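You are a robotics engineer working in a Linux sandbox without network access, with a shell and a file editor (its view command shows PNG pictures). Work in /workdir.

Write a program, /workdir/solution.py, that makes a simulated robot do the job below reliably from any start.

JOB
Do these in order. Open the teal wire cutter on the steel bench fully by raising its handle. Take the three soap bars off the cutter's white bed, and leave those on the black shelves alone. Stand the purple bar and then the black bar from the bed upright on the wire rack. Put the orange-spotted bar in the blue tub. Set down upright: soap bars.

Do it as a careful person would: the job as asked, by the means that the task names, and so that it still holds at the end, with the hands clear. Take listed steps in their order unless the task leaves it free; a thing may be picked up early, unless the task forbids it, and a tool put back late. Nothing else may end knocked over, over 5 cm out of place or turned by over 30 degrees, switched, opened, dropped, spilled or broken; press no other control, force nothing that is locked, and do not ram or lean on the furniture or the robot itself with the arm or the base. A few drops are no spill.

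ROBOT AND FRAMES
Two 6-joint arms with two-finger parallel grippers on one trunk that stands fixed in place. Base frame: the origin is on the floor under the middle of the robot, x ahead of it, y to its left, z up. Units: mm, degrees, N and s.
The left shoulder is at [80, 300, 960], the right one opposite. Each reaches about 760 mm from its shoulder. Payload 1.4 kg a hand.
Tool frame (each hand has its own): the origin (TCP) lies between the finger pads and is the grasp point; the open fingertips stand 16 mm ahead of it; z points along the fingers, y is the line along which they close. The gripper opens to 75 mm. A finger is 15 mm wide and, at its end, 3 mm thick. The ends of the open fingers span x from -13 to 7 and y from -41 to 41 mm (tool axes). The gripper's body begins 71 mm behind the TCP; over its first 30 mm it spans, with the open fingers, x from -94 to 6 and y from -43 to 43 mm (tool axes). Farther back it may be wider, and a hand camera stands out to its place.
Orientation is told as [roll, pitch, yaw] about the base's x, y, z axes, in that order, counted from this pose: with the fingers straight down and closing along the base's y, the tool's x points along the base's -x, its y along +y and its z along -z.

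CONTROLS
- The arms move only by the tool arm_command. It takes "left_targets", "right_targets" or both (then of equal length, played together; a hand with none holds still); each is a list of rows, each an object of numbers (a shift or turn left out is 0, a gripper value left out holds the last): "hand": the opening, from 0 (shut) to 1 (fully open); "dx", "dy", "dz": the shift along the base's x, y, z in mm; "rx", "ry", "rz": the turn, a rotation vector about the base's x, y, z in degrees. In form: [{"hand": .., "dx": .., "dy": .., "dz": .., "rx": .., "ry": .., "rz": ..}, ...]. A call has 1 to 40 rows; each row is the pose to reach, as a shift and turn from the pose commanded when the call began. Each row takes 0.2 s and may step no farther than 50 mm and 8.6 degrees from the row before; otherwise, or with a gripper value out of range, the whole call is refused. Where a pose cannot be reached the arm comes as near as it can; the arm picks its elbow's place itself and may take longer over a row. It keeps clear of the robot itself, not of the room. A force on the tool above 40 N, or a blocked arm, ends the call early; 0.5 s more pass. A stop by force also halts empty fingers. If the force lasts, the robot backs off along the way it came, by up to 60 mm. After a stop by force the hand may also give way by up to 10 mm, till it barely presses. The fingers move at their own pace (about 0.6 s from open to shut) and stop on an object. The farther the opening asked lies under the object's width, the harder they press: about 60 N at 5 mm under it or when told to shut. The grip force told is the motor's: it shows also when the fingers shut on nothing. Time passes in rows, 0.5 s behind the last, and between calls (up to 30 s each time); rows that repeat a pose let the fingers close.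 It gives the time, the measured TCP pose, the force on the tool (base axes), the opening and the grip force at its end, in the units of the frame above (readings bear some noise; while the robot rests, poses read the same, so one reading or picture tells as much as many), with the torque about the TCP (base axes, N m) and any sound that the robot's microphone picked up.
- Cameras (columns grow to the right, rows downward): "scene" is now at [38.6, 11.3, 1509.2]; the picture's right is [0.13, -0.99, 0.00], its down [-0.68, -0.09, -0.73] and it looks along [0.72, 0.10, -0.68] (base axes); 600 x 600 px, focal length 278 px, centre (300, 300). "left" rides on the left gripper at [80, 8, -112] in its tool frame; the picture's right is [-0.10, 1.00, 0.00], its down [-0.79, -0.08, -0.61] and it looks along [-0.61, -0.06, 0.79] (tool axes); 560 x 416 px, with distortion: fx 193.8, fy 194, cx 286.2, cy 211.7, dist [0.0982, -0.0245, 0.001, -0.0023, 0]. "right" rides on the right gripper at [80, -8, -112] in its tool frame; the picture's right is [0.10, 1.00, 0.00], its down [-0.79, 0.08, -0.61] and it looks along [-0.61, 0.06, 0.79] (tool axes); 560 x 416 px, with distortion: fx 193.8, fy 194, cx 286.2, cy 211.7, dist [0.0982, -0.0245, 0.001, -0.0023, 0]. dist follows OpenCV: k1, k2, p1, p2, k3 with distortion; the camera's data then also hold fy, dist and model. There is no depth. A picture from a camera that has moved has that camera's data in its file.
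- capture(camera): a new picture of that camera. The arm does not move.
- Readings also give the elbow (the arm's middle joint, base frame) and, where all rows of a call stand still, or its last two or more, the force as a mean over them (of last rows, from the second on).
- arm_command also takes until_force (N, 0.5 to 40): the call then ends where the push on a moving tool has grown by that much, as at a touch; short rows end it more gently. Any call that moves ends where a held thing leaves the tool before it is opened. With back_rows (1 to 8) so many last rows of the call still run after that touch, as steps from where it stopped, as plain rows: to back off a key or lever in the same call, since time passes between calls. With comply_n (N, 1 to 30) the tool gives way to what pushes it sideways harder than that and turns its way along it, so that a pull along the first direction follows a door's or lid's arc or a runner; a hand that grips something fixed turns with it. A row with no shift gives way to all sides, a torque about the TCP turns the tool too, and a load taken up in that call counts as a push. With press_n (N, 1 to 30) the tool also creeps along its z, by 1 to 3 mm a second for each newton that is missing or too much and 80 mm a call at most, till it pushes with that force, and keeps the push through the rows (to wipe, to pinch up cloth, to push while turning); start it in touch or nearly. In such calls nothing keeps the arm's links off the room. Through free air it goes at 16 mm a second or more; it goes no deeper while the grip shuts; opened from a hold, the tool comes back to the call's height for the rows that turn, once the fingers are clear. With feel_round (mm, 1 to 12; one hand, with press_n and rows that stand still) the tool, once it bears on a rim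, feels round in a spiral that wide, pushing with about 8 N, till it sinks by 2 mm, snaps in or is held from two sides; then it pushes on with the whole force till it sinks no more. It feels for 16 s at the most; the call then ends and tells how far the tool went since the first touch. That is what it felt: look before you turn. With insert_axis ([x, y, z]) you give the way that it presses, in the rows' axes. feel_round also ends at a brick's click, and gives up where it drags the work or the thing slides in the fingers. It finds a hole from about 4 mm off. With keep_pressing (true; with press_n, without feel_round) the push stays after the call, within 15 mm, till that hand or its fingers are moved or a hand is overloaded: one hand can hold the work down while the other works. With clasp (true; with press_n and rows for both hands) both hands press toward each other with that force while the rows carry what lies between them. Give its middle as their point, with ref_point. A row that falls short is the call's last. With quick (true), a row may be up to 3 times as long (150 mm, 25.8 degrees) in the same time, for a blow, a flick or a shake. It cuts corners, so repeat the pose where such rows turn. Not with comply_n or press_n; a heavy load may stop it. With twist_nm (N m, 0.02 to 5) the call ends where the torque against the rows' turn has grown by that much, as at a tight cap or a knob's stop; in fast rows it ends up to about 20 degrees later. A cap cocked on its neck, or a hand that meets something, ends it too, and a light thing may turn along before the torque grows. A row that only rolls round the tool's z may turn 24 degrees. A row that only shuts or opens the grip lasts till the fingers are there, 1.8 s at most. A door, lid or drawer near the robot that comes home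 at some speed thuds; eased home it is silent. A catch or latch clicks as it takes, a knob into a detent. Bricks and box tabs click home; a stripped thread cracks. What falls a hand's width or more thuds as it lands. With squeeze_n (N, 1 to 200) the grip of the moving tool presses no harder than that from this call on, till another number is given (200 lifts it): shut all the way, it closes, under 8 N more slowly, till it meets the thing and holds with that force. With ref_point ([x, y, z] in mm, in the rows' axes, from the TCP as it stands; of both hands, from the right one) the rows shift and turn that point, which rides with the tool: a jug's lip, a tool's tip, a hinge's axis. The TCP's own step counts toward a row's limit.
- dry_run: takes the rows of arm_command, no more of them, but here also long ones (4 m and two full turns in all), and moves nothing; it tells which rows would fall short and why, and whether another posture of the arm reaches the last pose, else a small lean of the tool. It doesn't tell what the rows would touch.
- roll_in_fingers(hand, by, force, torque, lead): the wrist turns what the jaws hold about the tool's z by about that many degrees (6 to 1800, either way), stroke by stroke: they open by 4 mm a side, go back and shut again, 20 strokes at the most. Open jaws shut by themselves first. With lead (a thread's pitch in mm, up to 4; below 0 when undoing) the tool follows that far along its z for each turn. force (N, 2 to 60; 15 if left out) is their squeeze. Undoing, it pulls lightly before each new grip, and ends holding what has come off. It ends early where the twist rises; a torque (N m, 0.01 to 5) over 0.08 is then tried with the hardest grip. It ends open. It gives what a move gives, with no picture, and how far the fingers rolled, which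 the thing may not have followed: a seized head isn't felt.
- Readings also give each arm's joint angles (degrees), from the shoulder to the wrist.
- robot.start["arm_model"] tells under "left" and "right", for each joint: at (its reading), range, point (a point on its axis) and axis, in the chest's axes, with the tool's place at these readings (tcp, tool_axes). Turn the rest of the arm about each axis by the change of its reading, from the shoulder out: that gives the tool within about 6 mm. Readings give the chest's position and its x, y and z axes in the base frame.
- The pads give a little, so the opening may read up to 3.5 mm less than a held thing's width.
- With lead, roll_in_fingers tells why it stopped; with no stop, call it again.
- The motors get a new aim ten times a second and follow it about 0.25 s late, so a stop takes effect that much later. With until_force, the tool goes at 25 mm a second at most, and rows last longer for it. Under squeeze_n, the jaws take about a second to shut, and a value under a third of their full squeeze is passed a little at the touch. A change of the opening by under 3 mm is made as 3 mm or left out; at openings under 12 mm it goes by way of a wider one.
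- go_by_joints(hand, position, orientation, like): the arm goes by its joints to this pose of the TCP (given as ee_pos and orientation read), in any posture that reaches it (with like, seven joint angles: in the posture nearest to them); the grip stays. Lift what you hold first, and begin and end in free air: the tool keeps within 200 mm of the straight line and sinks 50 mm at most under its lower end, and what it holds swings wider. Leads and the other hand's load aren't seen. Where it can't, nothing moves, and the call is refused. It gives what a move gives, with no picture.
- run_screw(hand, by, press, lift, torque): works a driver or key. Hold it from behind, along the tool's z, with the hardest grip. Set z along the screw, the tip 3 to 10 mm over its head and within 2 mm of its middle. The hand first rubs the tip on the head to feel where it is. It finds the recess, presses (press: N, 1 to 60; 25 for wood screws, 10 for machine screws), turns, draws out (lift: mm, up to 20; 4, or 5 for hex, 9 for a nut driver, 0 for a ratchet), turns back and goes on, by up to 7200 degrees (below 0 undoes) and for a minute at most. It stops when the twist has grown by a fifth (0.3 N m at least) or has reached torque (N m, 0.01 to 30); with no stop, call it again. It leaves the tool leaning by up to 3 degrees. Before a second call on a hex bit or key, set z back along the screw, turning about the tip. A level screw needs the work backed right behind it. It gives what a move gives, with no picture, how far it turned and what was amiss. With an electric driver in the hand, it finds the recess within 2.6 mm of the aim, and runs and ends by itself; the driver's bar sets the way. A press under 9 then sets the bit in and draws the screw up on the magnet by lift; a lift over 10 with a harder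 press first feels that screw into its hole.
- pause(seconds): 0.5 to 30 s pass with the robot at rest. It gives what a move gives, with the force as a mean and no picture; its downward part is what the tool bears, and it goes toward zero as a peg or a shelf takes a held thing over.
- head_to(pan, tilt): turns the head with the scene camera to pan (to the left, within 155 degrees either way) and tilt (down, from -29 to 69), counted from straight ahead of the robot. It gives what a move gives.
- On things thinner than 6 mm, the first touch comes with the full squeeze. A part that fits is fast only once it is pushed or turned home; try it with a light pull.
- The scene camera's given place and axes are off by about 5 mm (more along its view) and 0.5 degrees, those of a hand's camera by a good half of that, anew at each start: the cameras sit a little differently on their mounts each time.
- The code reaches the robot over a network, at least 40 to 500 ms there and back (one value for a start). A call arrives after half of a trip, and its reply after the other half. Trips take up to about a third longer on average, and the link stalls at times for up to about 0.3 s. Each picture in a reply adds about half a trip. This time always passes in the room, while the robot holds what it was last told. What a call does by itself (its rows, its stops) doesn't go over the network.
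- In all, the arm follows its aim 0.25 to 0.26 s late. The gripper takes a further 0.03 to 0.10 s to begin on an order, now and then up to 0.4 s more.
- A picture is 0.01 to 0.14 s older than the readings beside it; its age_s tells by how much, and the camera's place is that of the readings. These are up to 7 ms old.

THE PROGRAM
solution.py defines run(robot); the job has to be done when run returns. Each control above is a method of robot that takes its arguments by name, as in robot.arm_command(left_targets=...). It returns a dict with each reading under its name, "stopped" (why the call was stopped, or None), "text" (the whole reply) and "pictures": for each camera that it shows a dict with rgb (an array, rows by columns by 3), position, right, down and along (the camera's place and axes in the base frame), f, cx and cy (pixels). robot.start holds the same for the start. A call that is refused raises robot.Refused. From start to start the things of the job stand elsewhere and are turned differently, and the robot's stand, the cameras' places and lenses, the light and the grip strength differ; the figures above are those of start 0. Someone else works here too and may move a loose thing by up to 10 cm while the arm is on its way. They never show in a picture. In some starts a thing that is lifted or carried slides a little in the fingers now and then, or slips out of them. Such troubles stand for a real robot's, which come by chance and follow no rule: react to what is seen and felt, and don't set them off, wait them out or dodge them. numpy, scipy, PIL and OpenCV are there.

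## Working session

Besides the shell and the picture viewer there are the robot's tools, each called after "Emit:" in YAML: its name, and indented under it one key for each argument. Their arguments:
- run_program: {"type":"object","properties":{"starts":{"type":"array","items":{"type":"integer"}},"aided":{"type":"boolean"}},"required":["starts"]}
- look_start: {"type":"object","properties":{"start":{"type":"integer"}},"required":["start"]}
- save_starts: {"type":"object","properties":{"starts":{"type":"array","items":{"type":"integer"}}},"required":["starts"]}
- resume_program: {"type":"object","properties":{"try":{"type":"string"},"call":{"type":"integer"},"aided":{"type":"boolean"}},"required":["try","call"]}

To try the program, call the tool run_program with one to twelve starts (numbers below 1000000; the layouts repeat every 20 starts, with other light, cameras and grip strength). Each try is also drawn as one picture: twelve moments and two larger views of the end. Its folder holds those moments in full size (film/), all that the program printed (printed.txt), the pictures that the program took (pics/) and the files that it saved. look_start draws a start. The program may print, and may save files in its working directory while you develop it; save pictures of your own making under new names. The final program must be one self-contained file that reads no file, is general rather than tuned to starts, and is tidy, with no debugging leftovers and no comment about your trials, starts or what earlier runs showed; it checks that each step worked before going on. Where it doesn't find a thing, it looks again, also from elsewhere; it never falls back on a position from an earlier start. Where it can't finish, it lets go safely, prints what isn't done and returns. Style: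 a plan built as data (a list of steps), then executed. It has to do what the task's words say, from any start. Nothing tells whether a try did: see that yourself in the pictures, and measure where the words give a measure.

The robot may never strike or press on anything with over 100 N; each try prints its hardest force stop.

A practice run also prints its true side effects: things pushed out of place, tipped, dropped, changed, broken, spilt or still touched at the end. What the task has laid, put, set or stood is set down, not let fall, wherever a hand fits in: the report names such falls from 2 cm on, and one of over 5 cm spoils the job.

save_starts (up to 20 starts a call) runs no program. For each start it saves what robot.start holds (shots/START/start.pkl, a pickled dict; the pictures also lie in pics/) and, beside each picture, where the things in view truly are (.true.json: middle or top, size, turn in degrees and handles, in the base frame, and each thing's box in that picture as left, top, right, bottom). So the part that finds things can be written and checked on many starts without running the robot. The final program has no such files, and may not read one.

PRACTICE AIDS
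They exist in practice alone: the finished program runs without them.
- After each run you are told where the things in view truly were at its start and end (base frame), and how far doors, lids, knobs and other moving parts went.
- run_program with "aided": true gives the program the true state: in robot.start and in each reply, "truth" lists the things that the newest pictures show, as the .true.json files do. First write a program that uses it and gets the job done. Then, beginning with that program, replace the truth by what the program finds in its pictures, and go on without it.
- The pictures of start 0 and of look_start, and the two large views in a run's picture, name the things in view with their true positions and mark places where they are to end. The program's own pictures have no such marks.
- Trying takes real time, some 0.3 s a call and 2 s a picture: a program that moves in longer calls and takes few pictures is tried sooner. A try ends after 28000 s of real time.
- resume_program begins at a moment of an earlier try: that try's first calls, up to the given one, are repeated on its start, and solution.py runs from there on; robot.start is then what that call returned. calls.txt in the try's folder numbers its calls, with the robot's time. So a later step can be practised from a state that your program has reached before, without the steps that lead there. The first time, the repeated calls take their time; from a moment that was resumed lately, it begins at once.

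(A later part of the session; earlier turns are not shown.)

View /workdir/runs/025_start104/film.png

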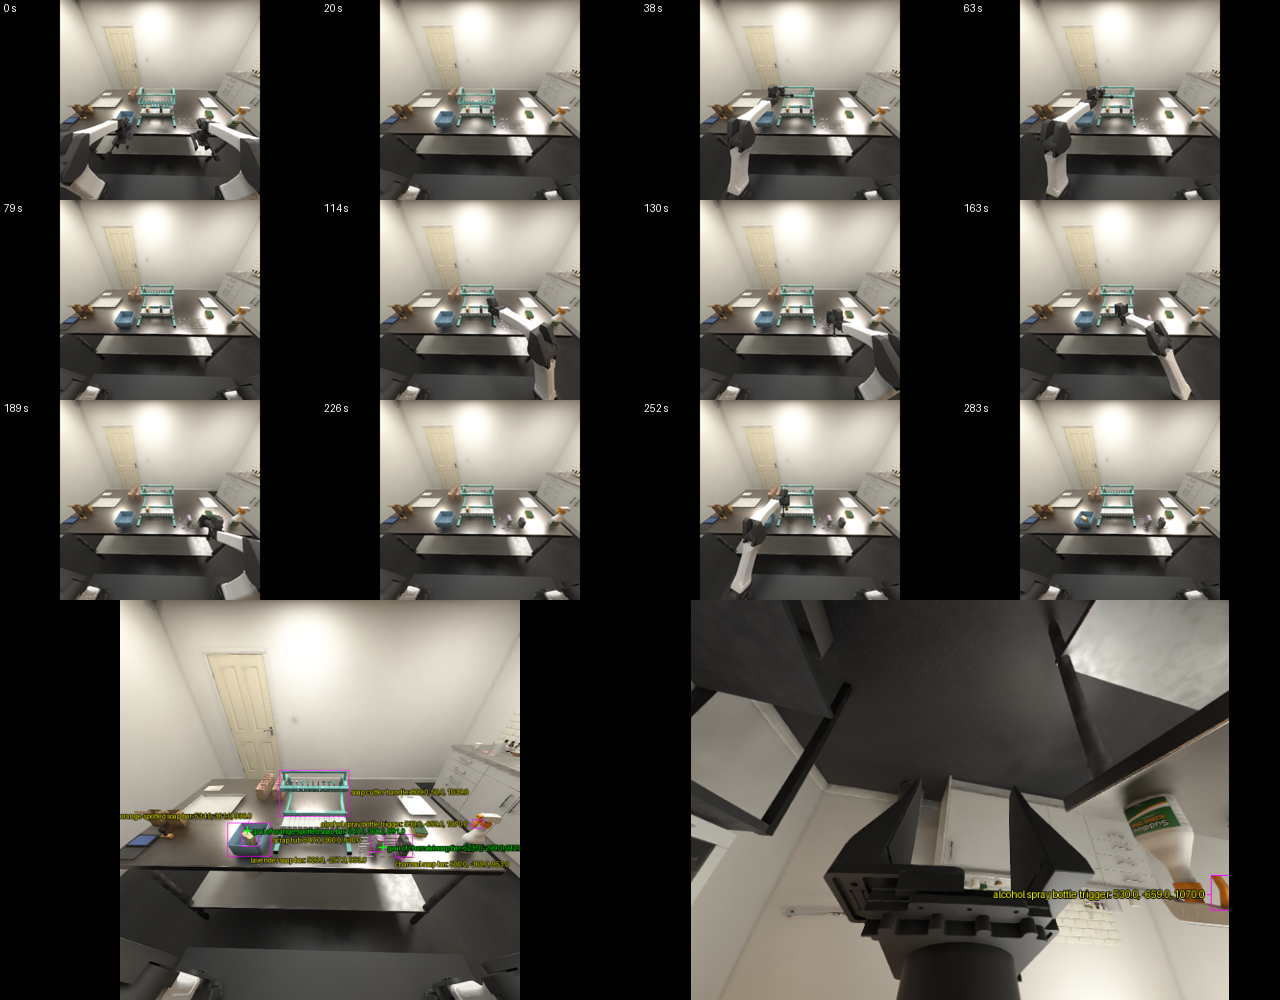

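Emit:
run_program:
  starts: [110,111,112,113,114,115,116,117,118,119]

```text
start 110: the program ran to its end; ended at 251 s after 118 calls; force stops 0; side effects: none; picture: runs/026_start110/film.png
truly, at the start (base frame, mm): soap cutter handle middle [634.0, 150.0, 1054.0], turned to 50.0 degrees (shut 0.0, open 74.0); lavender soap bar middle [555.0, -6.0, 965.0], turned 88.0 degrees; wire drying rack top [560.0, -220.0, 912.0], turned -45.0 degrees; charcoal soap bar middle [555.0, 106.0, 965.0], turned 92.0 degrees; orange-spotted soap bar middle [555.0, 250.0, 965.0], turned 90.0 degrees; scrap tub middle [450.0, 460.0, 930.0], turned 90.0 degrees; alcohol spray bottle trigger middle [430.0, -559.0, 1070.0], turned to -0.0 degrees (shut 0.0, open 20.0); alcohol spray bottle middle [430.0, -590.0, 1002.0], turned -90.0 degrees; seventh wire peg middle [528.0, 184.0, 1104.0], turned to -0.0 degrees (shut 0.0, open 360.0); sixth wire peg middle [528.0, 155.0, 1104.0], turned to 0.0 degrees (shut 0.0, open 360.0); soap crumb middle [480.0, 463.0, 896.0], turned -33.0 degrees; fifth wire peg middle [528.0, 127.0, 1104.0], turned to 0.0 degrees (shut 0.0, open 360.0); fourth wire peg middle [528.0, 98.0, 1104.0], turned to -0.0 degrees (shut 0.0, open 360.0); wire soap cutter middle [524.0, 150.0, 922.0], turned 90.0 degrees; third wire peg middle [528.0, 70.0, 1104.0], turned to -0.0 degrees (shut 0.0, open 360.0); sponge middle [550.0, -430.0, 906.0]
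truly, at the end (base frame, mm): soap cutter handle middle [709.0, 150.0, 1039.0], turned to 86.0 degrees (shut 0.0, open 74.0); lavender soap bar middle [518.0, -186.0, 953.0], turned 137.0 degrees; charcoal soap bar middle [591.0, -269.0, 953.0], turned 135.0 degrees; orange-spotted soap bar middle [444.0, 462.0, 936.0], turned 148.0 degrees; scrap tub middle [450.0, 460.0, 930.0], turned 90.0 degrees; alcohol spray bottle trigger middle [430.0, -559.0, 1070.0], turned to -0.0 degrees (shut 0.0, open 20.0); alcohol spray bottle middle [430.0, -590.0, 1002.0], turned -90.0 degrees; soap crumb middle [426.0, 481.0, 896.0], turned -73.0 degrees; soap crumb middle [468.0, 434.0, 896.0], turned -113.0 degrees; soap crumb middle [480.0, 463.0, 896.0], turned -33.0 degrees
truly, parts that move: soap cutter handle turns from 0 (shut) to 74 (open) degrees: 50 at the start, 50 to 86 on the way, 86 at the end; alcohol spray bottle trigger turns from 0 (shut) to 20 (open) degrees: -0 at the start, -0 to -0 on the way, -0 at the end; seventh wire peg turns from 0 (shut) to 360 (open) degrees: -0 at the start, -0 to -0 on the way, -0 at the end; sixth wire peg turns from 0 (shut) to 360 (open) degrees: 0 at the start, 0 to 0 on the way, 0 at the end; fifth wire peg turns from 0 (shut) to 360 (open) degrees: 0 at the start, 0 to 0 on the way, 0 at the end; fourth wire peg turns from 0 (shut) to 360 (open) degrees: -0 at the start, -0 to -0 on the way, -0 at the end; third wire peg turns from 0 (shut) to 360 (open) degrees: -0 at the start, -0 to -0 on the way, -0 at the end; second wire peg turns from 0 (shut) to 360 (open) degrees: -0 at the start, -0 to -0 on the way, -0 at the end
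the right hand takes the purple bar to the rack
the right hand takes the black bar to the rack
the left hand takes the orange bar to the tub

start 111: the program ran to its end; ended at 480 s after 176 calls; force stops 0; side effects: none; picture: runs/026_start111/film.png
truly, at the start (base frame, mm): soap cutter handle middle [634.0, 150.0, 1054.0], turned to 50.0 degrees (shut 0.0, open 74.0); lavender soap bar middle [562.0, -15.0, 965.0], turned -112.0 degrees; wire drying rack top [517.0, -230.0, 912.0], turned 178.0 degrees; charcoal soap bar middle [555.0, 106.0, 965.0], turned 92.0 degrees; orange-spotted soap bar middle [555.0, 250.0, 965.0], turned 90.0 degrees; scrap tub middle [450.0, 460.0, 930.0], turned 90.0 degrees; alcohol spray bottle trigger middle [430.0, -559.0, 1070.0], turned to -0.0 degrees (shut 0.0, open 20.0); alcohol spray bottle middle [430.0, -590.0, 1002.0], turned -90.0 degrees; eighth wire peg middle [528.0, 213.0, 1104.0], turned to -0.0 degrees (shut 0.0, open 360.0); seventh wire peg middle [528.0, 184.0, 1104.0], turned to -0.0 degrees (shut 0.0, open 360.0); sixth wire peg middle [528.0, 155.0, 1104.0], turned to 0.0 degrees (shut 0.0, open 360.0); fifth wire peg middle [528.0, 127.0, 1104.0], turned to 0.0 degrees (shut 0.0, open 360.0); fourth wire peg middle [528.0, 98.0, 1104.0], turned to -0.0 degrees (shut 0.0, open 360.0); wire soap cutter middle [524.0, 150.0, 922.0], turned 90.0 degrees; third wire peg middle [528.0, 70.0, 1104.0], turned to -0.0 degrees (shut 0.0, open 360.0); sponge middle [550.0, -430.0, 906.0]
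truly, at the end (base frame, mm): soap cutter handle middle [709.0, 150.0, 1039.0], turned to 86.0 degrees (shut 0.0, open 74.0); lavender soap bar middle [576.0, -238.0, 953.0], turned -31.0 degrees; charcoal soap bar middle [462.0, -226.0, 953.0], turned 13.0 degrees; orange-spotted soap bar middle [449.0, 469.0, 936.0], turned 150.0 degrees; scrap tub middle [450.0, 460.0, 930.0], turned 90.0 degrees; alcohol spray bottle trigger middle [430.0, -559.0, 1070.0], turned to -0.0 degrees (shut 0.0, open 20.0); alcohol spray bottle middle [430.0, -590.0, 1002.0], turned -90.0 degrees; soap crumb middle [426.0, 481.0, 896.0], turned -73.0 degrees; soap crumb middle [468.0, 434.0, 896.0], turned -113.0 degrees; soap crumb middle [480.0, 463.0, 896.0], turned -33.0 degrees
truly, parts that move: soap cutter handle turns from 0 (shut) to 74 (open) degrees: 50 at the start, 50 to 86 on the way, 86 at the end; alcohol spray bottle trigger turns from 0 (shut) to 20 (open) degrees: -0 at the start, -0 to -0 on the way, -0 at the end; eighth wire peg turns from 0 (shut) to 360 (open) degrees: -0 at the start, -0 to -0 on the way, -0 at the end; seventh wire peg turns from 0 (shut) to 360 (open) degrees: -0 at the start, -0 to -0 on the way, -0 at the end; sixth wire peg turns from 0 (shut) to 360 (open) degrees: 0 at the start, 0 to 0 on the way, 0 at the end; fifth wire peg turns from 0 (shut) to 360 (open) degrees: 0 at the start, 0 to 0 on the way, 0 at the end; fourth wire peg turns from 0 (shut) to 360 (open) degrees: -0 at the start, -0 to -0 on the way, -0 at the end; third wire peg turns from 0 (shut) to 360 (open) degrees: -0 at the start, -0 to -0 on the way, -0 at the end
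stand the purple bar on the rack: the purple bar slipped from the fingers
stand the purple bar on the rack: the purple bar slid in the fingers
the right hand takes the purple bar to the rack
stand the black bar on the rack: the black bar slid in the fingers
the left hand takes the black bar to the rack
the left hand takes the orange bar to the tub

start 112: the program ran to its end; ended at 291 s after 132 calls; force stops 0; side effects: none; picture: runs/026_start112/film.png
truly, at the start (base frame, mm): soap cutter handle middle [684.0, 50.0, 1054.0], turned to 50.0 degrees (shut 0.0, open 74.0); lavender soap bar middle [605.0, -106.0, 965.0], turned 88.0 degrees; wire drying rack top [570.0, -319.0, 912.0], turned 89.0 degrees; charcoal soap bar middle [605.0, 6.0, 965.0], turned 92.0 degrees; orange-spotted soap bar middle [605.0, 150.0, 965.0], turned 90.0 degrees; scrap tub middle [500.0, 360.0, 930.0], turned 90.0 degrees; wire drying rack middle [570.0, -319.0, 901.0], turned 89.0 degrees; sponge middle [600.0, -530.0, 906.0]; wire soap cutter middle [574.0, 50.0, 922.0], turned 90.0 degrees; alcohol spray bottle trigger middle [480.0, -659.0, 1070.0], turned to -0.0 degrees (shut 0.0, open 20.0); alcohol spray bottle middle [480.0, -690.0, 1002.0], turned -90.0 degrees
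truly, at the end (base frame, mm): soap cutter handle middle [759.0, 50.0, 1039.0], turned to 86.0 degrees (shut 0.0, open 74.0); lavender soap bar middle [554.0, -279.0, 953.0], turned 87.0 degrees; charcoal soap bar middle [564.0, -374.0, 953.0], turned 88.0 degrees; orange-spotted soap bar middle [502.0, 372.0, 936.0], turned 149.0 degrees; scrap tub middle [500.0, 360.0, 930.0], turned 90.0 degrees; alcohol spray bottle trigger middle [480.0, -659.0, 1070.0], turned to -0.0 degrees (shut 0.0, open 20.0); alcohol spray bottle middle [480.0, -690.0, 1002.0], turned -90.0 degrees
truly, parts that move: soap cutter handle turns from 0 (shut) to 74 (open) degrees: 50 at the start, 50 to 86 on the way, 86 at the end; alcohol spray bottle trigger turns from 0 (shut) to 20 (open) degrees: -0 at the start, -0 to -0 on the way, -0 at the end; soap box flap turns from 0 (shut) to 135 (open) degrees: 135 at the start, 135 to 135 on the way, 135 at the end; tenth wire peg turns from 0 (shut) to 360 (open) degrees: -0 at the start, -0 to -0 on the way, -0 at the end; ninth wire peg turns from 0 (shut) to 360 (open) degrees: 0 at the start, 0 to 0 on the way, 0 at the end; eleventh wire peg turns from 0 (shut) to 360 (open) degrees: -0 at the start, -0 to -0 on the way, -0 at the end; eighth wire peg turns from 0 (shut) to 360 (open) degrees: -0 at the start, -0 to -0 on the way, -0 at the end; seventh wire peg turns from 0 (shut) to 360 (open) degrees: -0 at the start, -0 to -0 on the way, -0 at the end
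the right hand takes the purple bar to the rack
the right hand takes the black bar to the rack
stand the orange-spotted bar in the tub: the orange bar slid in the fingers
the left hand takes the orange bar to the tub

start 113: the program ran to its end; ended at 252 s after 108 calls; force stops 0; side effects: none; picture: runs/026_start113/film.png
truly, at the start (base frame, mm): soap cutter handle middle [634.0, 150.0, 1054.0], turned to 50.0 degrees (shut 0.0, open 74.0); lavender soap bar middle [555.0, -6.0, 965.0], turned 88.0 degrees; wire drying rack top [447.0, -212.0, 912.0], turned -101.0 degrees; charcoal soap bar middle [555.0, 106.0, 965.0], turned 92.0 degrees; orange-spotted soap bar middle [555.0, 250.0, 965.0], turned 90.0 degrees; scrap tub middle [450.0, 460.0, 930.0], turned 90.0 degrees; alcohol spray bottle trigger middle [430.0, -559.0, 1070.0], turned to -0.0 degrees (shut 0.0, open 20.0); alcohol spray bottle middle [430.0, -590.0, 1002.0], turned -90.0 degrees; seventh wire peg middle [528.0, 184.0, 1104.0], turned to -0.0 degrees (shut 0.0, open 360.0); sixth wire peg middle [528.0, 155.0, 1104.0], turned to 0.0 degrees (shut 0.0, open 360.0); fifth wire peg middle [528.0, 127.0, 1104.0], turned to 0.0 degrees (shut 0.0, open 360.0); fourth wire peg middle [528.0, 98.0, 1104.0], turned to -0.0 degrees (shut 0.0, open 360.0); wire soap cutter middle [524.0, 150.0, 922.0], turned 90.0 degrees; third wire peg middle [528.0, 70.0, 1104.0], turned to -0.0 degrees (shut 0.0, open 360.0); sponge middle [550.0, -430.0, 906.0]; wire drying rack middle [447.0, -212.0, 901.0], turned -101.0 degrees
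truly, at the end (base frame, mm): soap cutter handle middle [709.0, 150.0, 1039.0], turned to 86.0 degrees (shut 0.0, open 74.0); lavender soap bar middle [438.0, -248.0, 953.0], turned 79.0 degrees; wire drying rack top [445.0, -212.0, 912.0], turned -101.0 degrees; charcoal soap bar middle [446.0, -143.0, 953.0], turned 61.0 degrees; orange-spotted soap bar middle [444.0, 466.0, 936.0], turned 150.0 degrees; scrap tub middle [450.0, 460.0, 930.0], turned 90.0 degrees; alcohol spray bottle trigger middle [430.0, -559.0, 1070.0], turned to -0.0 degrees (shut 0.0, open 20.0); alcohol spray bottle middle [430.0, -590.0, 1002.0], turned -90.0 degrees; soap crumb middle [426.0, 481.0, 896.0], turned -73.0 degrees; soap crumb middle [468.0, 434.0, 896.0], turned -113.0 degrees; soap crumb middle [480.0, 463.0, 896.0], turned -33.0 degrees
truly, parts that move: soap cutter handle turns from 0 (shut) to 74 (open) degrees: 50 at the start, 50 to 86 on the way, 86 at the end; alcohol spray bottle trigger turns from 0 (shut) to 20 (open) degrees: -0 at the start, -0 to -0 on the way, -0 at the end; seventh wire peg turns from 0 (shut) to 360 (open) degrees: -0 at the start, -0 to -0 on the way, -0 at the end; sixth wire peg turns from 0 (shut) to 360 (open) degrees: 0 at the start, 0 to 0 on the way, 0 at the end; fifth wire peg turns from 0 (shut) to 360 (open) degrees: 0 at the start, 0 to 0 on the way, 0 at the end; fourth wire peg turns from 0 (shut) to 360 (open) degrees: -0 at the start, -0 to -0 on the way, -0 at the end; third wire peg turns from 0 (shut) to 360 (open) degrees: -0 at the start, -0 to -0 on the way, -0 at the end; second wire peg turns from 0 (shut) to 360 (open) degrees: -0 at the start, -0 to -0 on the way, -0 at the end
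the right hand takes the purple bar to the rack
the left hand takes the black bar to the rack
the left hand takes the orange bar to the tub

start 114: the program ran to its end; ended at 227 s after 108 calls; force stops 0; side effects: none; picture: runs/026_start114/film.png
truly, at the start (base frame, mm): soap cutter handle middle [634.0, 50.0, 1054.0], turned to 50.0 degrees (shut 0.0, open 74.0); lavender soap bar middle [555.0, -106.0, 965.0], turned 88.0 degrees; wire drying rack top [461.0, -305.0, 912.0], turned -139.0 degrees; charcoal soap bar middle [555.0, 6.0, 965.0], turned 92.0 degrees; orange-spotted soap bar middle [555.0, 150.0, 965.0], turned 90.0 degrees; scrap tub middle [450.0, 360.0, 930.0], turned 90.0 degrees; soap crumb middle [468.0, 334.0, 896.0], turned -113.0 degrees; soap crumb middle [480.0, 363.0, 896.0], turned -33.0 degrees; eleventh wire peg middle [528.0, 198.0, 1104.0], turned to -0.0 degrees (shut 0.0, open 360.0); tenth wire peg middle [528.0, 170.0, 1104.0], turned to -0.0 degrees (shut 0.0, open 360.0); alcohol spray bottle trigger middle [430.0, -659.0, 1070.0], turned to -0.0 degrees (shut 0.0, open 20.0); ninth wire peg middle [528.0, 141.0, 1104.0], turned to 0.0 degrees (shut 0.0, open 360.0); wire drying rack middle [461.0, -305.0, 901.0], turned -139.0 degrees; eighth wire peg middle [528.0, 113.0, 1104.0], turned to -0.0 degrees (shut 0.0, open 360.0); alcohol spray bottle middle [430.0, -690.0, 1002.0], turned -90.0 degrees; seventh wire peg middle [528.0, 84.0, 1104.0], turned to -0.0 degrees (shut 0.0, open 360.0)
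truly, at the end (base frame, mm): soap cutter handle middle [709.0, 50.0, 1039.0], turned to 86.0 degrees (shut 0.0, open 74.0); lavender soap bar middle [485.0, -279.0, 953.0], turned 40.0 degrees; wire drying rack top [462.0, -306.0, 912.0], turned -139.0 degrees; charcoal soap bar middle [409.0, -340.0, 953.0], turned 41.0 degrees; orange-spotted soap bar middle [442.0, 370.0, 936.0], turned 150.0 degrees; scrap tub middle [450.0, 360.0, 930.0], turned 90.0 degrees; alcohol spray bottle trigger middle [430.0, -659.0, 1070.0], turned to -0.0 degrees (shut 0.0, open 20.0); alcohol spray bottle middle [430.0, -690.0, 1002.0], turned -90.0 degrees; soap crumb middle [426.0, 381.0, 896.0], turned -73.0 degrees; wire drying rack middle [462.0, -306.0, 901.0], turned -139.0 degrees
truly, parts that move: soap cutter handle turns from 0 (shut) to 74 (open) degrees: 50 at the start, 49.9 to 86 on the way, 86 at the end; eleventh wire peg turns from 0 (shut) to 360 (open) degrees: -0 at the start, -0 to -0 on the way, -0 at the end; tenth wire peg turns from 0 (shut) to 360 (open) degrees: -0 at the start, -0 to -0 on the way, -0 at the end; alcohol spray bottle trigger turns from 0 (shut) to 20 (open) degrees: -0 at the start, -0 to -0 on the way, -0 at the end; ninth wire peg turns from 0 (shut) to 360 (open) degrees: 0 at the start, 0 to 0 on the way, 0 at the end; eighth wire peg turns from 0 (shut) to 360 (open) degrees: -0 at the start, -0 to -0 on the way, -0 at the end; seventh wire peg turns from 0 (shut) to 360 (open) degrees: -0 at the start, -0 to -0 on the way, -0 at the end; sixth wire peg turns from 0 (shut) to 360 (open) degrees: 0 at the start, 0 to 0 on the way, 0 at the end
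the right hand takes the purple bar to the rack
the right hand takes the black bar to the rack
the left hand takes the orange bar to the tub

start 115: the program ran to its end; ended at 227 s after 106 calls; force stops 0; side effects: none; picture: runs/026_start115/film.png
truly, at the start (base frame, mm): soap cutter handle middle [684.0, 100.0, 1054.0], turned to 50.0 degrees (shut 0.0, open 74.0); lavender soap bar middle [605.0, -56.0, 965.0], turned 88.0 degrees; wire drying rack top [491.0, -300.0, 912.0], turned -156.0 degrees; charcoal soap bar middle [605.0, 56.0, 965.0], turned 92.0 degrees; orange-spotted soap bar middle [605.0, 200.0, 965.0], turned 90.0 degrees; scrap tub middle [500.0, 410.0, 930.0], turned 90.0 degrees; wire drying rack middle [491.0, -300.0, 901.0], turned -156.0 degrees; sponge middle [600.0, -480.0, 906.0]; wire soap cutter middle [574.0, 100.0, 922.0], turned 90.0 degrees; alcohol spray bottle middle [480.0, -640.0, 1002.0], turned -90.0 degrees; alcohol spray bottle trigger middle [480.0, -609.0, 1070.0], turned to -0.0 degrees (shut 0.0, open 20.0)
truly, at the end (base frame, mm): soap cutter handle middle [759.0, 100.0, 1039.0], turned to 86.0 degrees (shut 0.0, open 74.0); lavender soap bar middle [527.0, -281.0, 953.0], turned 40.0 degrees; wire drying rack top [493.0, -301.0, 912.0], turned -155.0 degrees; charcoal soap bar middle [437.0, -323.0, 953.0], turned 36.0 degrees; orange-spotted soap bar middle [495.0, 417.0, 936.0], turned 149.0 degrees; scrap tub middle [500.0, 410.0, 930.0], turned 90.0 degrees; alcohol spray bottle trigger middle [480.0, -609.0, 1070.0], turned to -0.0 degrees (shut 0.0, open 20.0); alcohol spray bottle middle [480.0, -640.0, 1002.0], turned -90.0 degrees; soap crumb middle [476.0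, 431.0, 896.0], turned -73.0 degrees
truly, parts that move: soap cutter handle turns from 0 (shut) to 74 (open) degrees: 50 at the start, 50 to 86 on the way, 86 at the end; alcohol spray bottle trigger turns from 0 (shut) to 20 (open) degrees: -0 at the start, -0 to -0 on the way, -0 at the end; ninth wire peg turns from 0 (shut) to 360 (open) degrees: 0 at the start, 0 to 0 on the way, 0 at the end; eighth wire peg turns from 0 (shut) to 360 (open) degrees: -0 at the start, -0 to -0 on the way, -0 at the end; tenth wire peg turns from 0 (shut) to 360 (open) degrees: -0 at the start, -0 to -0 on the way, -0 at the end; seventh wire peg turns from 0 (shut) to 360 (open) degrees: -0 at the start, -0 to -0 on the way, -0 at the end; sixth wire peg turns from 0 (shut) to 360 (open) degrees: 0 at the start, 0 to 0 on the way, 0 at the end; fifth wire peg turns from 0 (shut) to 360 (open) degrees: 0 at the start, 0 to 0 on the way, 0 at the end
the right hand takes the purple bar to the rack
the right hand takes the black bar to the rack
the left hand takes the orange bar to the tub

start 116: the program ran to its end; ended at 324 s after 125 calls; force stops 0; side effects: none; picture: runs/026_start116/film.png
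truly, at the start (base frame, mm): soap cutter handle middle [634.0, 150.0, 1054.0], turned to 50.0 degrees (shut 0.0, open 74.0); lavender soap bar middle [555.0, -6.0, 965.0], turned 88.0 degrees; wire drying rack top [548.0, -231.0, 912.0], turned -12.0 degrees; charcoal soap bar middle [555.0, 106.0, 965.0], turned 92.0 degrees; orange-spotted soap bar middle [555.0, 250.0, 965.0], turned 90.0 degrees; scrap tub middle [450.0, 460.0, 930.0], turned 90.0 degrees; alcohol spray bottle trigger middle [430.0, -559.0, 1070.0], turned to -0.0 degrees (shut 0.0, open 20.0); alcohol spray bottle middle [430.0, -590.0, 1002.0], turned -90.0 degrees; eighth wire peg middle [528.0, 213.0, 1104.0], turned to -0.0 degrees (shut 0.0, open 360.0); seventh wire peg middle [528.0, 184.0, 1104.0], turned to -0.0 degrees (shut 0.0, open 360.0); sixth wire peg middle [528.0, 155.0, 1104.0], turned to 0.0 degrees (shut 0.0, open 360.0); soap crumb middle [480.0, 463.0, 896.0], turned -33.0 degrees; fifth wire peg middle [528.0, 127.0, 1104.0], turned to 0.0 degrees (shut 0.0, open 360.0); fourth wire peg middle [528.0, 98.0, 1104.0], turned to -0.0 degrees (shut 0.0, open 360.0); wire soap cutter middle [524.0, 150.0, 922.0], turned 90.0 degrees; third wire peg middle [528.0, 70.0, 1104.0], turned to -0.0 degrees (shut 0.0, open 360.0)
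truly, at the end (base frame, mm): soap cutter handle middle [709.0, 150.0, 1039.0], turned to 86.0 degrees (shut 0.0, open 74.0); lavender soap bar middle [581.0, -247.0, 953.0], turned 152.0 degrees; charcoal soap bar middle [484.0, -215.0, 953.0], turned 20.0 degrees; orange-spotted soap bar middle [450.0, 473.0, 936.0], turned 150.0 degrees; scrap tub middle [450.0, 460.0, 930.0], turned 90.0 degrees; alcohol spray bottle trigger middle [430.0, -559.0, 1070.0], turned to -0.0 degrees (shut 0.0, open 20.0); alcohol spray bottle middle [430.0, -590.0, 1002.0], turned -90.0 degrees; soap crumb middle [426.0, 481.0, 896.0], turned -73.0 degrees; soap crumb middle [468.0, 434.0, 896.0], turned -113.0 degrees; soap crumb middle [480.0, 463.0, 896.0], turned -33.0 degrees
truly, parts that move: soap cutter handle turns from 0 (shut) to 74 (open) degrees: 50 at the start, 50 to 86 on the way, 86 at the end; alcohol spray bottle trigger turns from 0 (shut) to 20 (open) degrees: -0 at the start, -0 to -0 on the way, -0 at the end; eighth wire peg turns from 0 (shut) to 360 (open) degrees: -0 at the start, -0 to -0 on the way, -0 at the end; seventh wire peg turns from 0 (shut) to 360 (open) degrees: -0 at the start, -0 to -0 on the way, -0 at the end; sixth wire peg turns from 0 (shut) to 360 (open) degrees: 0 at the start, 0 to 0 on the way, 0 at the end; fifth wire peg turns from 0 (shut) to 360 (open) degrees: 0 at the start, 0 to 0 on the way, 0 at the end; fourth wire peg turns from 0 (shut) to 360 (open) degrees: -0 at the start, -0 to -0 on the way, -0 at the end; third wire peg turns from 0 (shut) to 360 (open) degrees: -0 at the start, -0 to -0 on the way, -0 at the end
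the right hand takes the purple bar to the rack
stand the black bar on the rack: the black bar slipped from the fingers
the left hand takes the black bar to the rack
the left hand takes the orange bar to the tub

start 117: the program ran to its end; ended at 358 s after 140 calls; force stops 0; side effects: none; picture: runs/026_start117/film.png
truly, at the start (base frame, mm): soap cutter handle middle [734.0, 50.0, 1054.0], turned to 50.0 degrees (shut 0.0, open 74.0); lavender soap bar middle [655.0, -106.0, 965.0], turned 88.0 degrees; charcoal soap bar middle [655.0, 6.0, 965.0], turned 92.0 degrees; orange-spotted soap bar middle [655.0, 150.0, 965.0], turned 90.0 degrees; scrap tub middle [550.0, 360.0, 930.0], turned 90.0 degrees; wire drying rack middle [494.0, -355.0, 901.0], turned 95.0 degrees; sponge middle [650.0, -530.0, 906.0]; wire soap cutter middle [624.0, 50.0, 922.0], turned 90.0 degrees
truly, at the end (base frame, mm): soap cutter handle middle [809.0, 50.0, 1039.0], turned to 86.0 degrees (shut 0.0, open 74.0); lavender soap bar middle [482.0, -293.0, 953.0], turned 93.0 degrees; wire drying rack top [488.0, -355.0, 912.0], turned 93.0 degrees; charcoal soap bar middle [490.0, -379.0, 953.0], turned 95.0 degrees; orange-spotted soap bar middle [548.0, 364.0, 936.0], turned 150.0 degrees; scrap tub middle [550.0, 360.0, 930.0], turned 90.0 degrees
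truly, parts that move: soap cutter handle turns from 0 (shut) to 74 (open) degrees: 50 at the start, 50 to 86 on the way, 86 at the end; alcohol spray bottle trigger turns from 0 (shut) to 20 (open) degrees: -0 at the start, -0 to -0 on the way, -0 at the end; eleventh wire peg turns from 0 (shut) to 360 (open) degrees: -0 at the start, -0 to -0 on the way, -0 at the end; tenth wire peg turns from 0 (shut) to 360 (open) degrees: -0 at the start, -0 to -0 on the way, -0 at the end; ninth wire peg turns from 0 (shut) to 360 (open) degrees: 0 at the start, 0 to 0 on the way, 0 at the end; eighth wire peg turns from 0 (shut) to 360 (open) degrees: -0 at the start, -0 to -0 on the way, -0 at the end; seventh wire peg turns from 0 (shut) to 360 (open) degrees: -0 at the start, -0 to -0 on the way, -0 at the end; soap box flap turns from 0 (shut) to 135 (open) degrees: 135 at the start, 135 to 135 on the way, 135 at the end
the right hand takes the purple bar to the rack
stand the black bar on the rack: the black bar slid in the fingers
the right hand takes the black bar to the rack
the left hand takes the orange bar to the tub

start 118: the program ran to its end; ended at 262 s after 112 calls; force stops 0; side effects: none; picture: runs/026_start118/film.png
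truly, at the start (base frame, mm): soap cutter handle middle [634.0, -50.0, 1054.0], turned to 50.0 degrees (shut 0.0, open 74.0); lavender soap bar middle [555.0, -206.0, 965.0], turned 88.0 degrees; wire drying rack top [446.0, -441.0, 912.0], turned 169.0 degrees; charcoal soap bar middle [555.0, -94.0, 965.0], turned 92.0 degrees; orange-spotted soap bar middle [555.0, 50.0, 965.0], turned 90.0 degrees; scrap tub middle [450.0, 260.0, 930.0], turned 90.0 degrees; soap crumb middle [468.0, 234.0, 896.0], turned -113.0 degrees; soap crumb middle [480.0, 263.0, 896.0], turned -33.0 degrees; wire drying rack middle [446.0, -441.0, 901.0], turned 169.0 degrees; eleventh wire peg middle [528.0, 98.0, 1104.0], turned to -0.0 degrees (shut 0.0, open 360.0); tenth wire peg middle [528.0, 70.0, 1104.0], turned to -0.0 degrees (shut 0.0, open 360.0); ninth wire peg middle [528.0, 41.0, 1104.0], turned to 0.0 degrees (shut 0.0, open 360.0); alcohol spray bottle trigger middle [430.0, -759.0, 1070.0], turned to -0.0 degrees (shut 0.0, open 20.0); eighth wire peg middle [528.0, 13.0, 1104.0], turned to -0.0 degrees (shut 0.0, open 360.0); sponge middle [550.0, -630.0, 906.0]; alcohol spray bottle middle [430.0, -790.0, 1002.0], turned -90.0 degrees
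truly, at the end (base frame, mm): soap cutter handle middle [709.0, -50.0, 1039.0], turned to 86.0 degrees (shut 0.0, open 74.0); lavender soap bar middle [494.0, -445.0, 953.0], turned 16.0 degrees; wire drying rack top [446.0, -441.0, 912.0], turned 169.0 degrees; charcoal soap bar middle [377.0, -418.0, 953.0], turned 4.0 degrees; orange-spotted soap bar middle [445.0, 266.0, 936.0], turned 150.0 degrees; scrap tub middle [450.0, 260.0, 930.0], turned 90.0 degrees; wire drying rack middle [446.0, -441.0, 901.0], turned 169.0 degrees; alcohol spray bottle trigger middle [430.0, -759.0, 1070.0], turned to -0.0 degrees (shut 0.0, open 20.0); alcohol spray bottle middle [430.0, -790.0, 1002.0], turned -90.0 degrees; rubber stamp middle [480.0, 740.0, 926.0], turned 90.0 degrees
truly, parts that move: soap cutter handle turns from 0 (shut) to 74 (open) degrees: 50 at the start, 50 to 86 on the way, 86 at the end; eleventh wire peg turns from 0 (shut) to 360 (open) degrees: -0 at the start, -0 to -0 on the way, -0 at the end; tenth wire peg turns from 0 (shut) to 360 (open) degrees: -0 at the start, -0 to -0 on the way, -0 at the end; ninth wire peg turns from 0 (shut) to 360 (open) degrees: 0 at the start, 0 to 0 on the way, 0 at the end; alcohol spray bottle trigger turns from 0 (shut) to 20 (open) degrees: -0 at the start, -0 to -0 on the way, -0 at the end; eighth wire peg turns from 0 (shut) to 360 (open) degrees: -0 at the start, -0 to -0 on the way, -0 at the end; seventh wire peg turns from 0 (shut) to 360 (open) degrees: -0 at the start, -0 to -0 on the way, -0 at the end; sixth wire peg turns from 0 (shut) to 360 (open) degrees: 0 at the start, 0 to 0 on the way, 0 at the end
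the right hand takes the purple bar to the rack
the right hand takes the black bar to the rack
the left hand takes the orange bar to the tub

start 119: the program ran to its end; ended at 238 s after 108 calls; force stops 0; side effects: none; picture: runs/026_start119/film.png
truly, at the start (base frame, mm): soap cutter handle middle [684.0, 50.0, 1054.0], turned to 50.0 degrees (shut 0.0, open 74.0); lavender soap bar middle [605.0, -106.0, 965.0], turned 88.0 degrees; wire drying rack top [601.0, -360.0, 912.0], turned -2.0 degrees; charcoal soap bar middle [605.0, 6.0, 965.0], turned 92.0 degrees; orange-spotted soap bar middle [605.0, 150.0, 965.0], turned 90.0 degrees; scrap tub middle [500.0, 360.0, 930.0], turned 90.0 degrees; wire drying rack middle [601.0, -360.0, 901.0], turned -2.0 degrees; sponge middle [600.0, -530.0, 906.0]; wire soap cutter middle [574.0, 50.0, 922.0], turned 90.0 degrees; alcohol spray bottle trigger middle [480.0, -659.0, 1070.0], turned to -0.0 degrees (shut 0.0, open 20.0); alcohol spray bottle middle [480.0, -690.0, 1002.0], turned -90.0 degrees
truly, at the end (base frame, mm): soap cutter handle middle [759.0, 50.0, 1039.0], turned to 86.0 degrees (shut 0.0, open 74.0); lavender soap bar middle [532.0, -347.0, 953.0], turned 27.0 degrees; charcoal soap bar middle [660.0, -353.0, 953.0], turned 42.0 degrees; orange-spotted soap bar middle [499.0, 368.0, 936.0], turned 151.0 degrees; scrap tub middle [500.0, 360.0, 930.0], turned 90.0 degrees; alcohol spray bottle trigger middle [480.0, -659.0, 1070.0], turned to -0.0 degrees (shut 0.0, open 20.0); alcohol spray bottle middle [480.0, -690.0, 1002.0], turned -90.0 degrees
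truly, parts that move: soap cutter handle turns from 0 (shut) to 74 (open) degrees: 50 at the start, 50 to 86 on the way, 86 at the end; alcohol spray bottle trigger turns from 0 (shut) to 20 (open) degrees: -0 at the start, -0 to -0 on the way, -0 at the end; soap box flap turns from 0 (shut) to 135 (open) degrees: 135 at the start, 135 to 135 on the way, 135 at the end; ninth wire peg turns from 0 (shut) to 360 (open) degrees: 0 at the start, 0 to 0 on the way, 0 at the end; tenth wire peg turns from 0 (shut) to 360 (open) degrees: -0 at the start, -0 to -0 on the way, -0 at the end; eighth wire peg turns from 0 (shut) to 360 (open) degrees: -0 at the start, -0 to -0 on the way, -0 at the end; eleventh wire peg turns from 0 (shut) to 360 (open) degrees: -0 at the start, -0 to -0 on the way, -0 at the end; seventh wire peg turns from 0 (shut) to 360 (open) degrees: -0 at the start, -0 to -0 on the way, -0 at the end
the right hand takes the purple bar to the rack
the right hand takes the black bar to the rack
the left hand takes the orange bar to the tub
```

```bash
cd /workdir && python3 - <<'EOF'
import numpy as np, glob, cv2
D={110:((560,-220,-45),(518,-186,137),(591,-269,135),(450,460),(444,462,148)),
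111:((517,-230,178),(576,-238,-31),(462,-226,13),(450,460),(449,469,150)),
112:((570,-319,89),(554,-279,87),(564,-374,88),(500,360),(502,372,149)),
113:((445,-212,-101),(438,-248,79),(446,-143,61),(450,460),(444,466,150)),
114:((462,-306,-139),(485,-279,40),(409,-340,41),(450,360),(442,370,150)),
115:((493,-301,-155),(527,-281,40),(437,-323,36),(500,410),(495,417,149)),
116:((548,-231,-12),(581,-247,152),(484,-215,20),(450,460),(450,473,150)),
117:((488,-355,93),(482,-293,93),(490,-379,95),(550,360),(548,364,150)),
118:((446,-441,169),(494,-445,16),(377,-418,4),(450,260),(445,266,150)),
119:((601,-360,-2),(532,-347,27),(660,-353,42),(500,360),(499,368,151))}
R=lambda a:np.array([[np.cos(np.radians(a)),-np.sin(np.radians(a))],[np.sin(np.radians(a)),np.cos(np.radians(a))]])
C=np.array([(a*14,b*31.5) for a in(-1,1) for b in(-1,1)])
for s,(r,p,b,t,o) in D.items():
    out=[(np.array([125,55])-np.abs((C@R(q[2]).T+q[:2]-np.array(r[:2]))@R(r[2])).max(0)).round().tolist() for q in (p,b)]
    print(s,'room to rack edge',out,'to tub wall',round(66-np.abs(C@R(o[2]).T+o[:2]-np.array(t)).max()))
ims=[]
for s in range(100,120):
    f=sorted(glob.glob(f'runs/02[56]_start{s}/pics/*scene*.png'))[-1]; im=cv2.imread(f)
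    hsv=cv2.cvtColor(im,cv2.COLOR_BGR2HSV); m=(abs(hsv[...,0].astype(int)-85)<10)&(hsv[...,1]>70)&(hsv[...,2]>60); y,x=np.median(np.argwhere(m),0).astype(int)
    im=cv2.copyMakeBorder(im,200,200,200,200,0)[y+200-45:y+200+85,x+200-110:x+200+150]
    im=cv2.resize(im,None,fx=1.5,fy=1.5,interpolation=cv2.INTER_CUBIC); cv2.putText(im,str(s),(3,15),0,.55,(0,0,255),2); ims.append(im)
cv2.imwrite('pics/ends.png',np.vstack([np.hstack(ims[i:i+4]) for i in range(0,20,4)]))
EOF
cmp solution.py runs/026_start119/solution.py && cmp solution.py runs/025_start100/solution.py && echo "same file in all 20"
grep -nEi 'open\(|pickle|truth|imwrite|\.save|trial|layout|debug|todo|earlier run|start [0-9]' solution.py; grep -n 'print(' solution.py; grep -nE '^(import|from) ' solution.py
```

```text
110 room to rack edge [[56.0, 17.0], [54.0, 11.0]] to tub wall 30
111 room to rack edge [[38.0, 15.0], [48.0, 19.0]] to tub wall 23
112 room to rack edge [[70.0, 6.0], [55.0, 18.0]] to tub wall 20
113 room to rack edge [[74.0, 23.0], [34.0, 9.0]] to tub wall 26
114 room to rack edge [[75.0, 18.0], [49.0, 14.0]] to tub wall 22
115 room to rack edge [[64.0, 17.0], [45.0, 18.0]] to tub wall 25
116 room to rack edge [[67.0, 12.0], [31.0, 19.0]] to tub wall 19
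117 room to rack edge [[49.0, 21.0], [86.0, 22.0]] to tub wall 28
118 room to rack edge [[50.0, 15.0], [31.0, 12.0]] to tub wall 26
119 room to rack edge [[28.0, 10.0], [34.0, 14.0]] to tub wall 24
same file in all 20
1646:    def cutter_is_open(self):
1704:        print(f"the {move.hand} hand takes the {colour} bar to the {move.site.name}")
1878:                print(f"{step.words}: {trouble}")
1890:            print("not done:", step.words)
5:import contextlib
6:import copy
7:import itertools
8:import math
9:from collections import Counter, namedtuple
10:from functools import partial
12:import cv2
13:import numpy as np
14:from scipy.spatial.transform import Rotation
```

View /workdir/pics/ends.png

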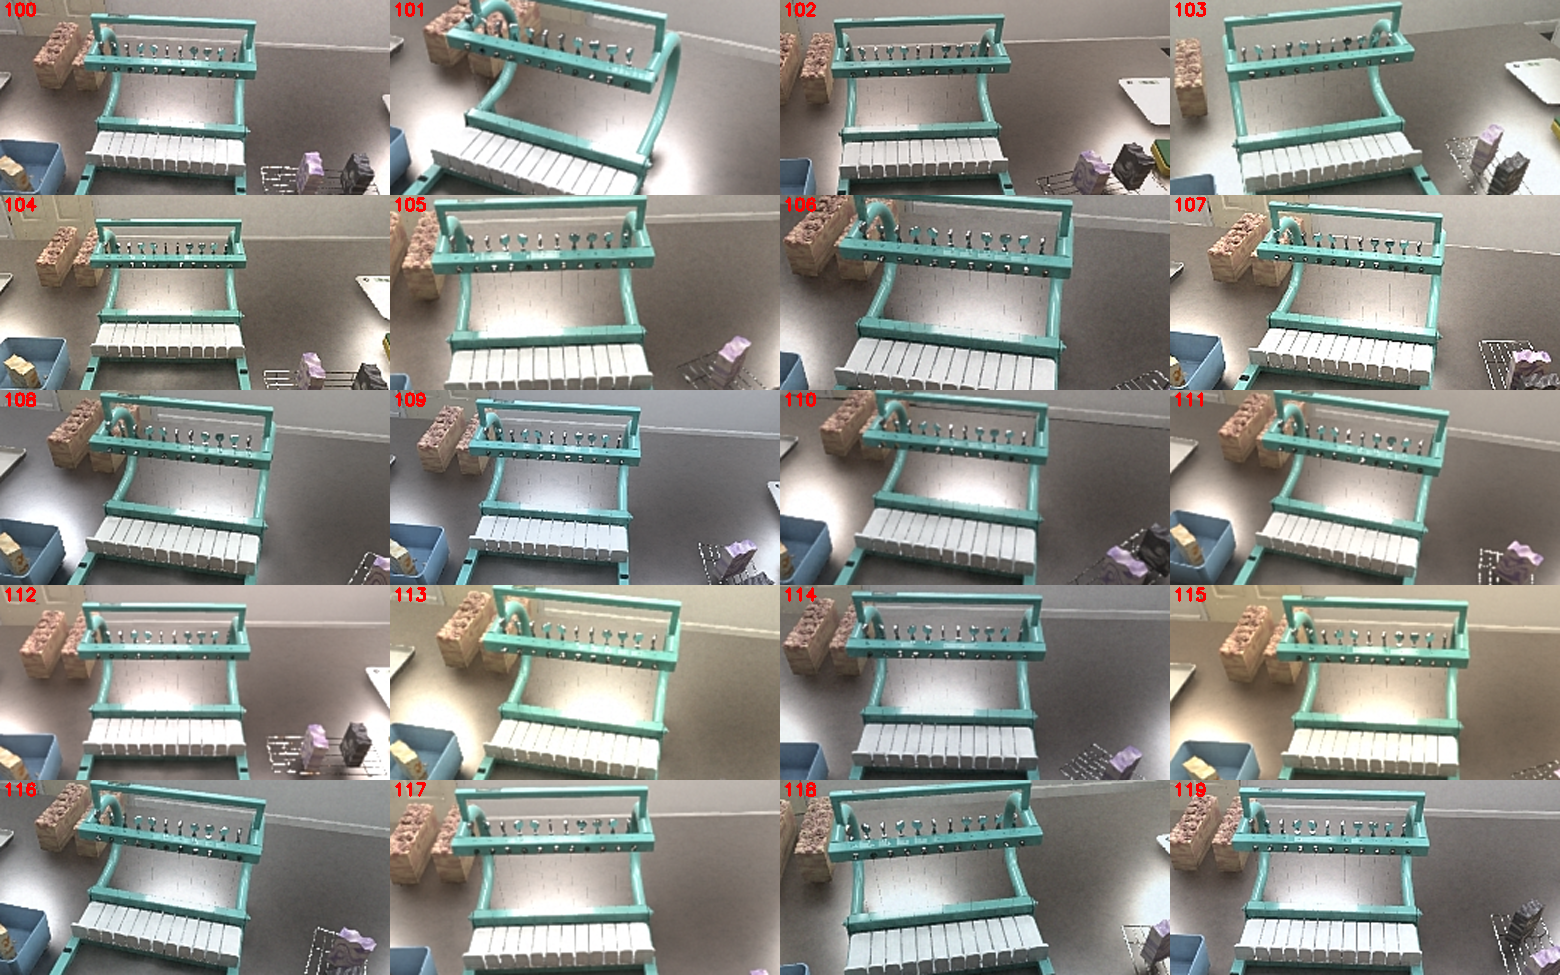

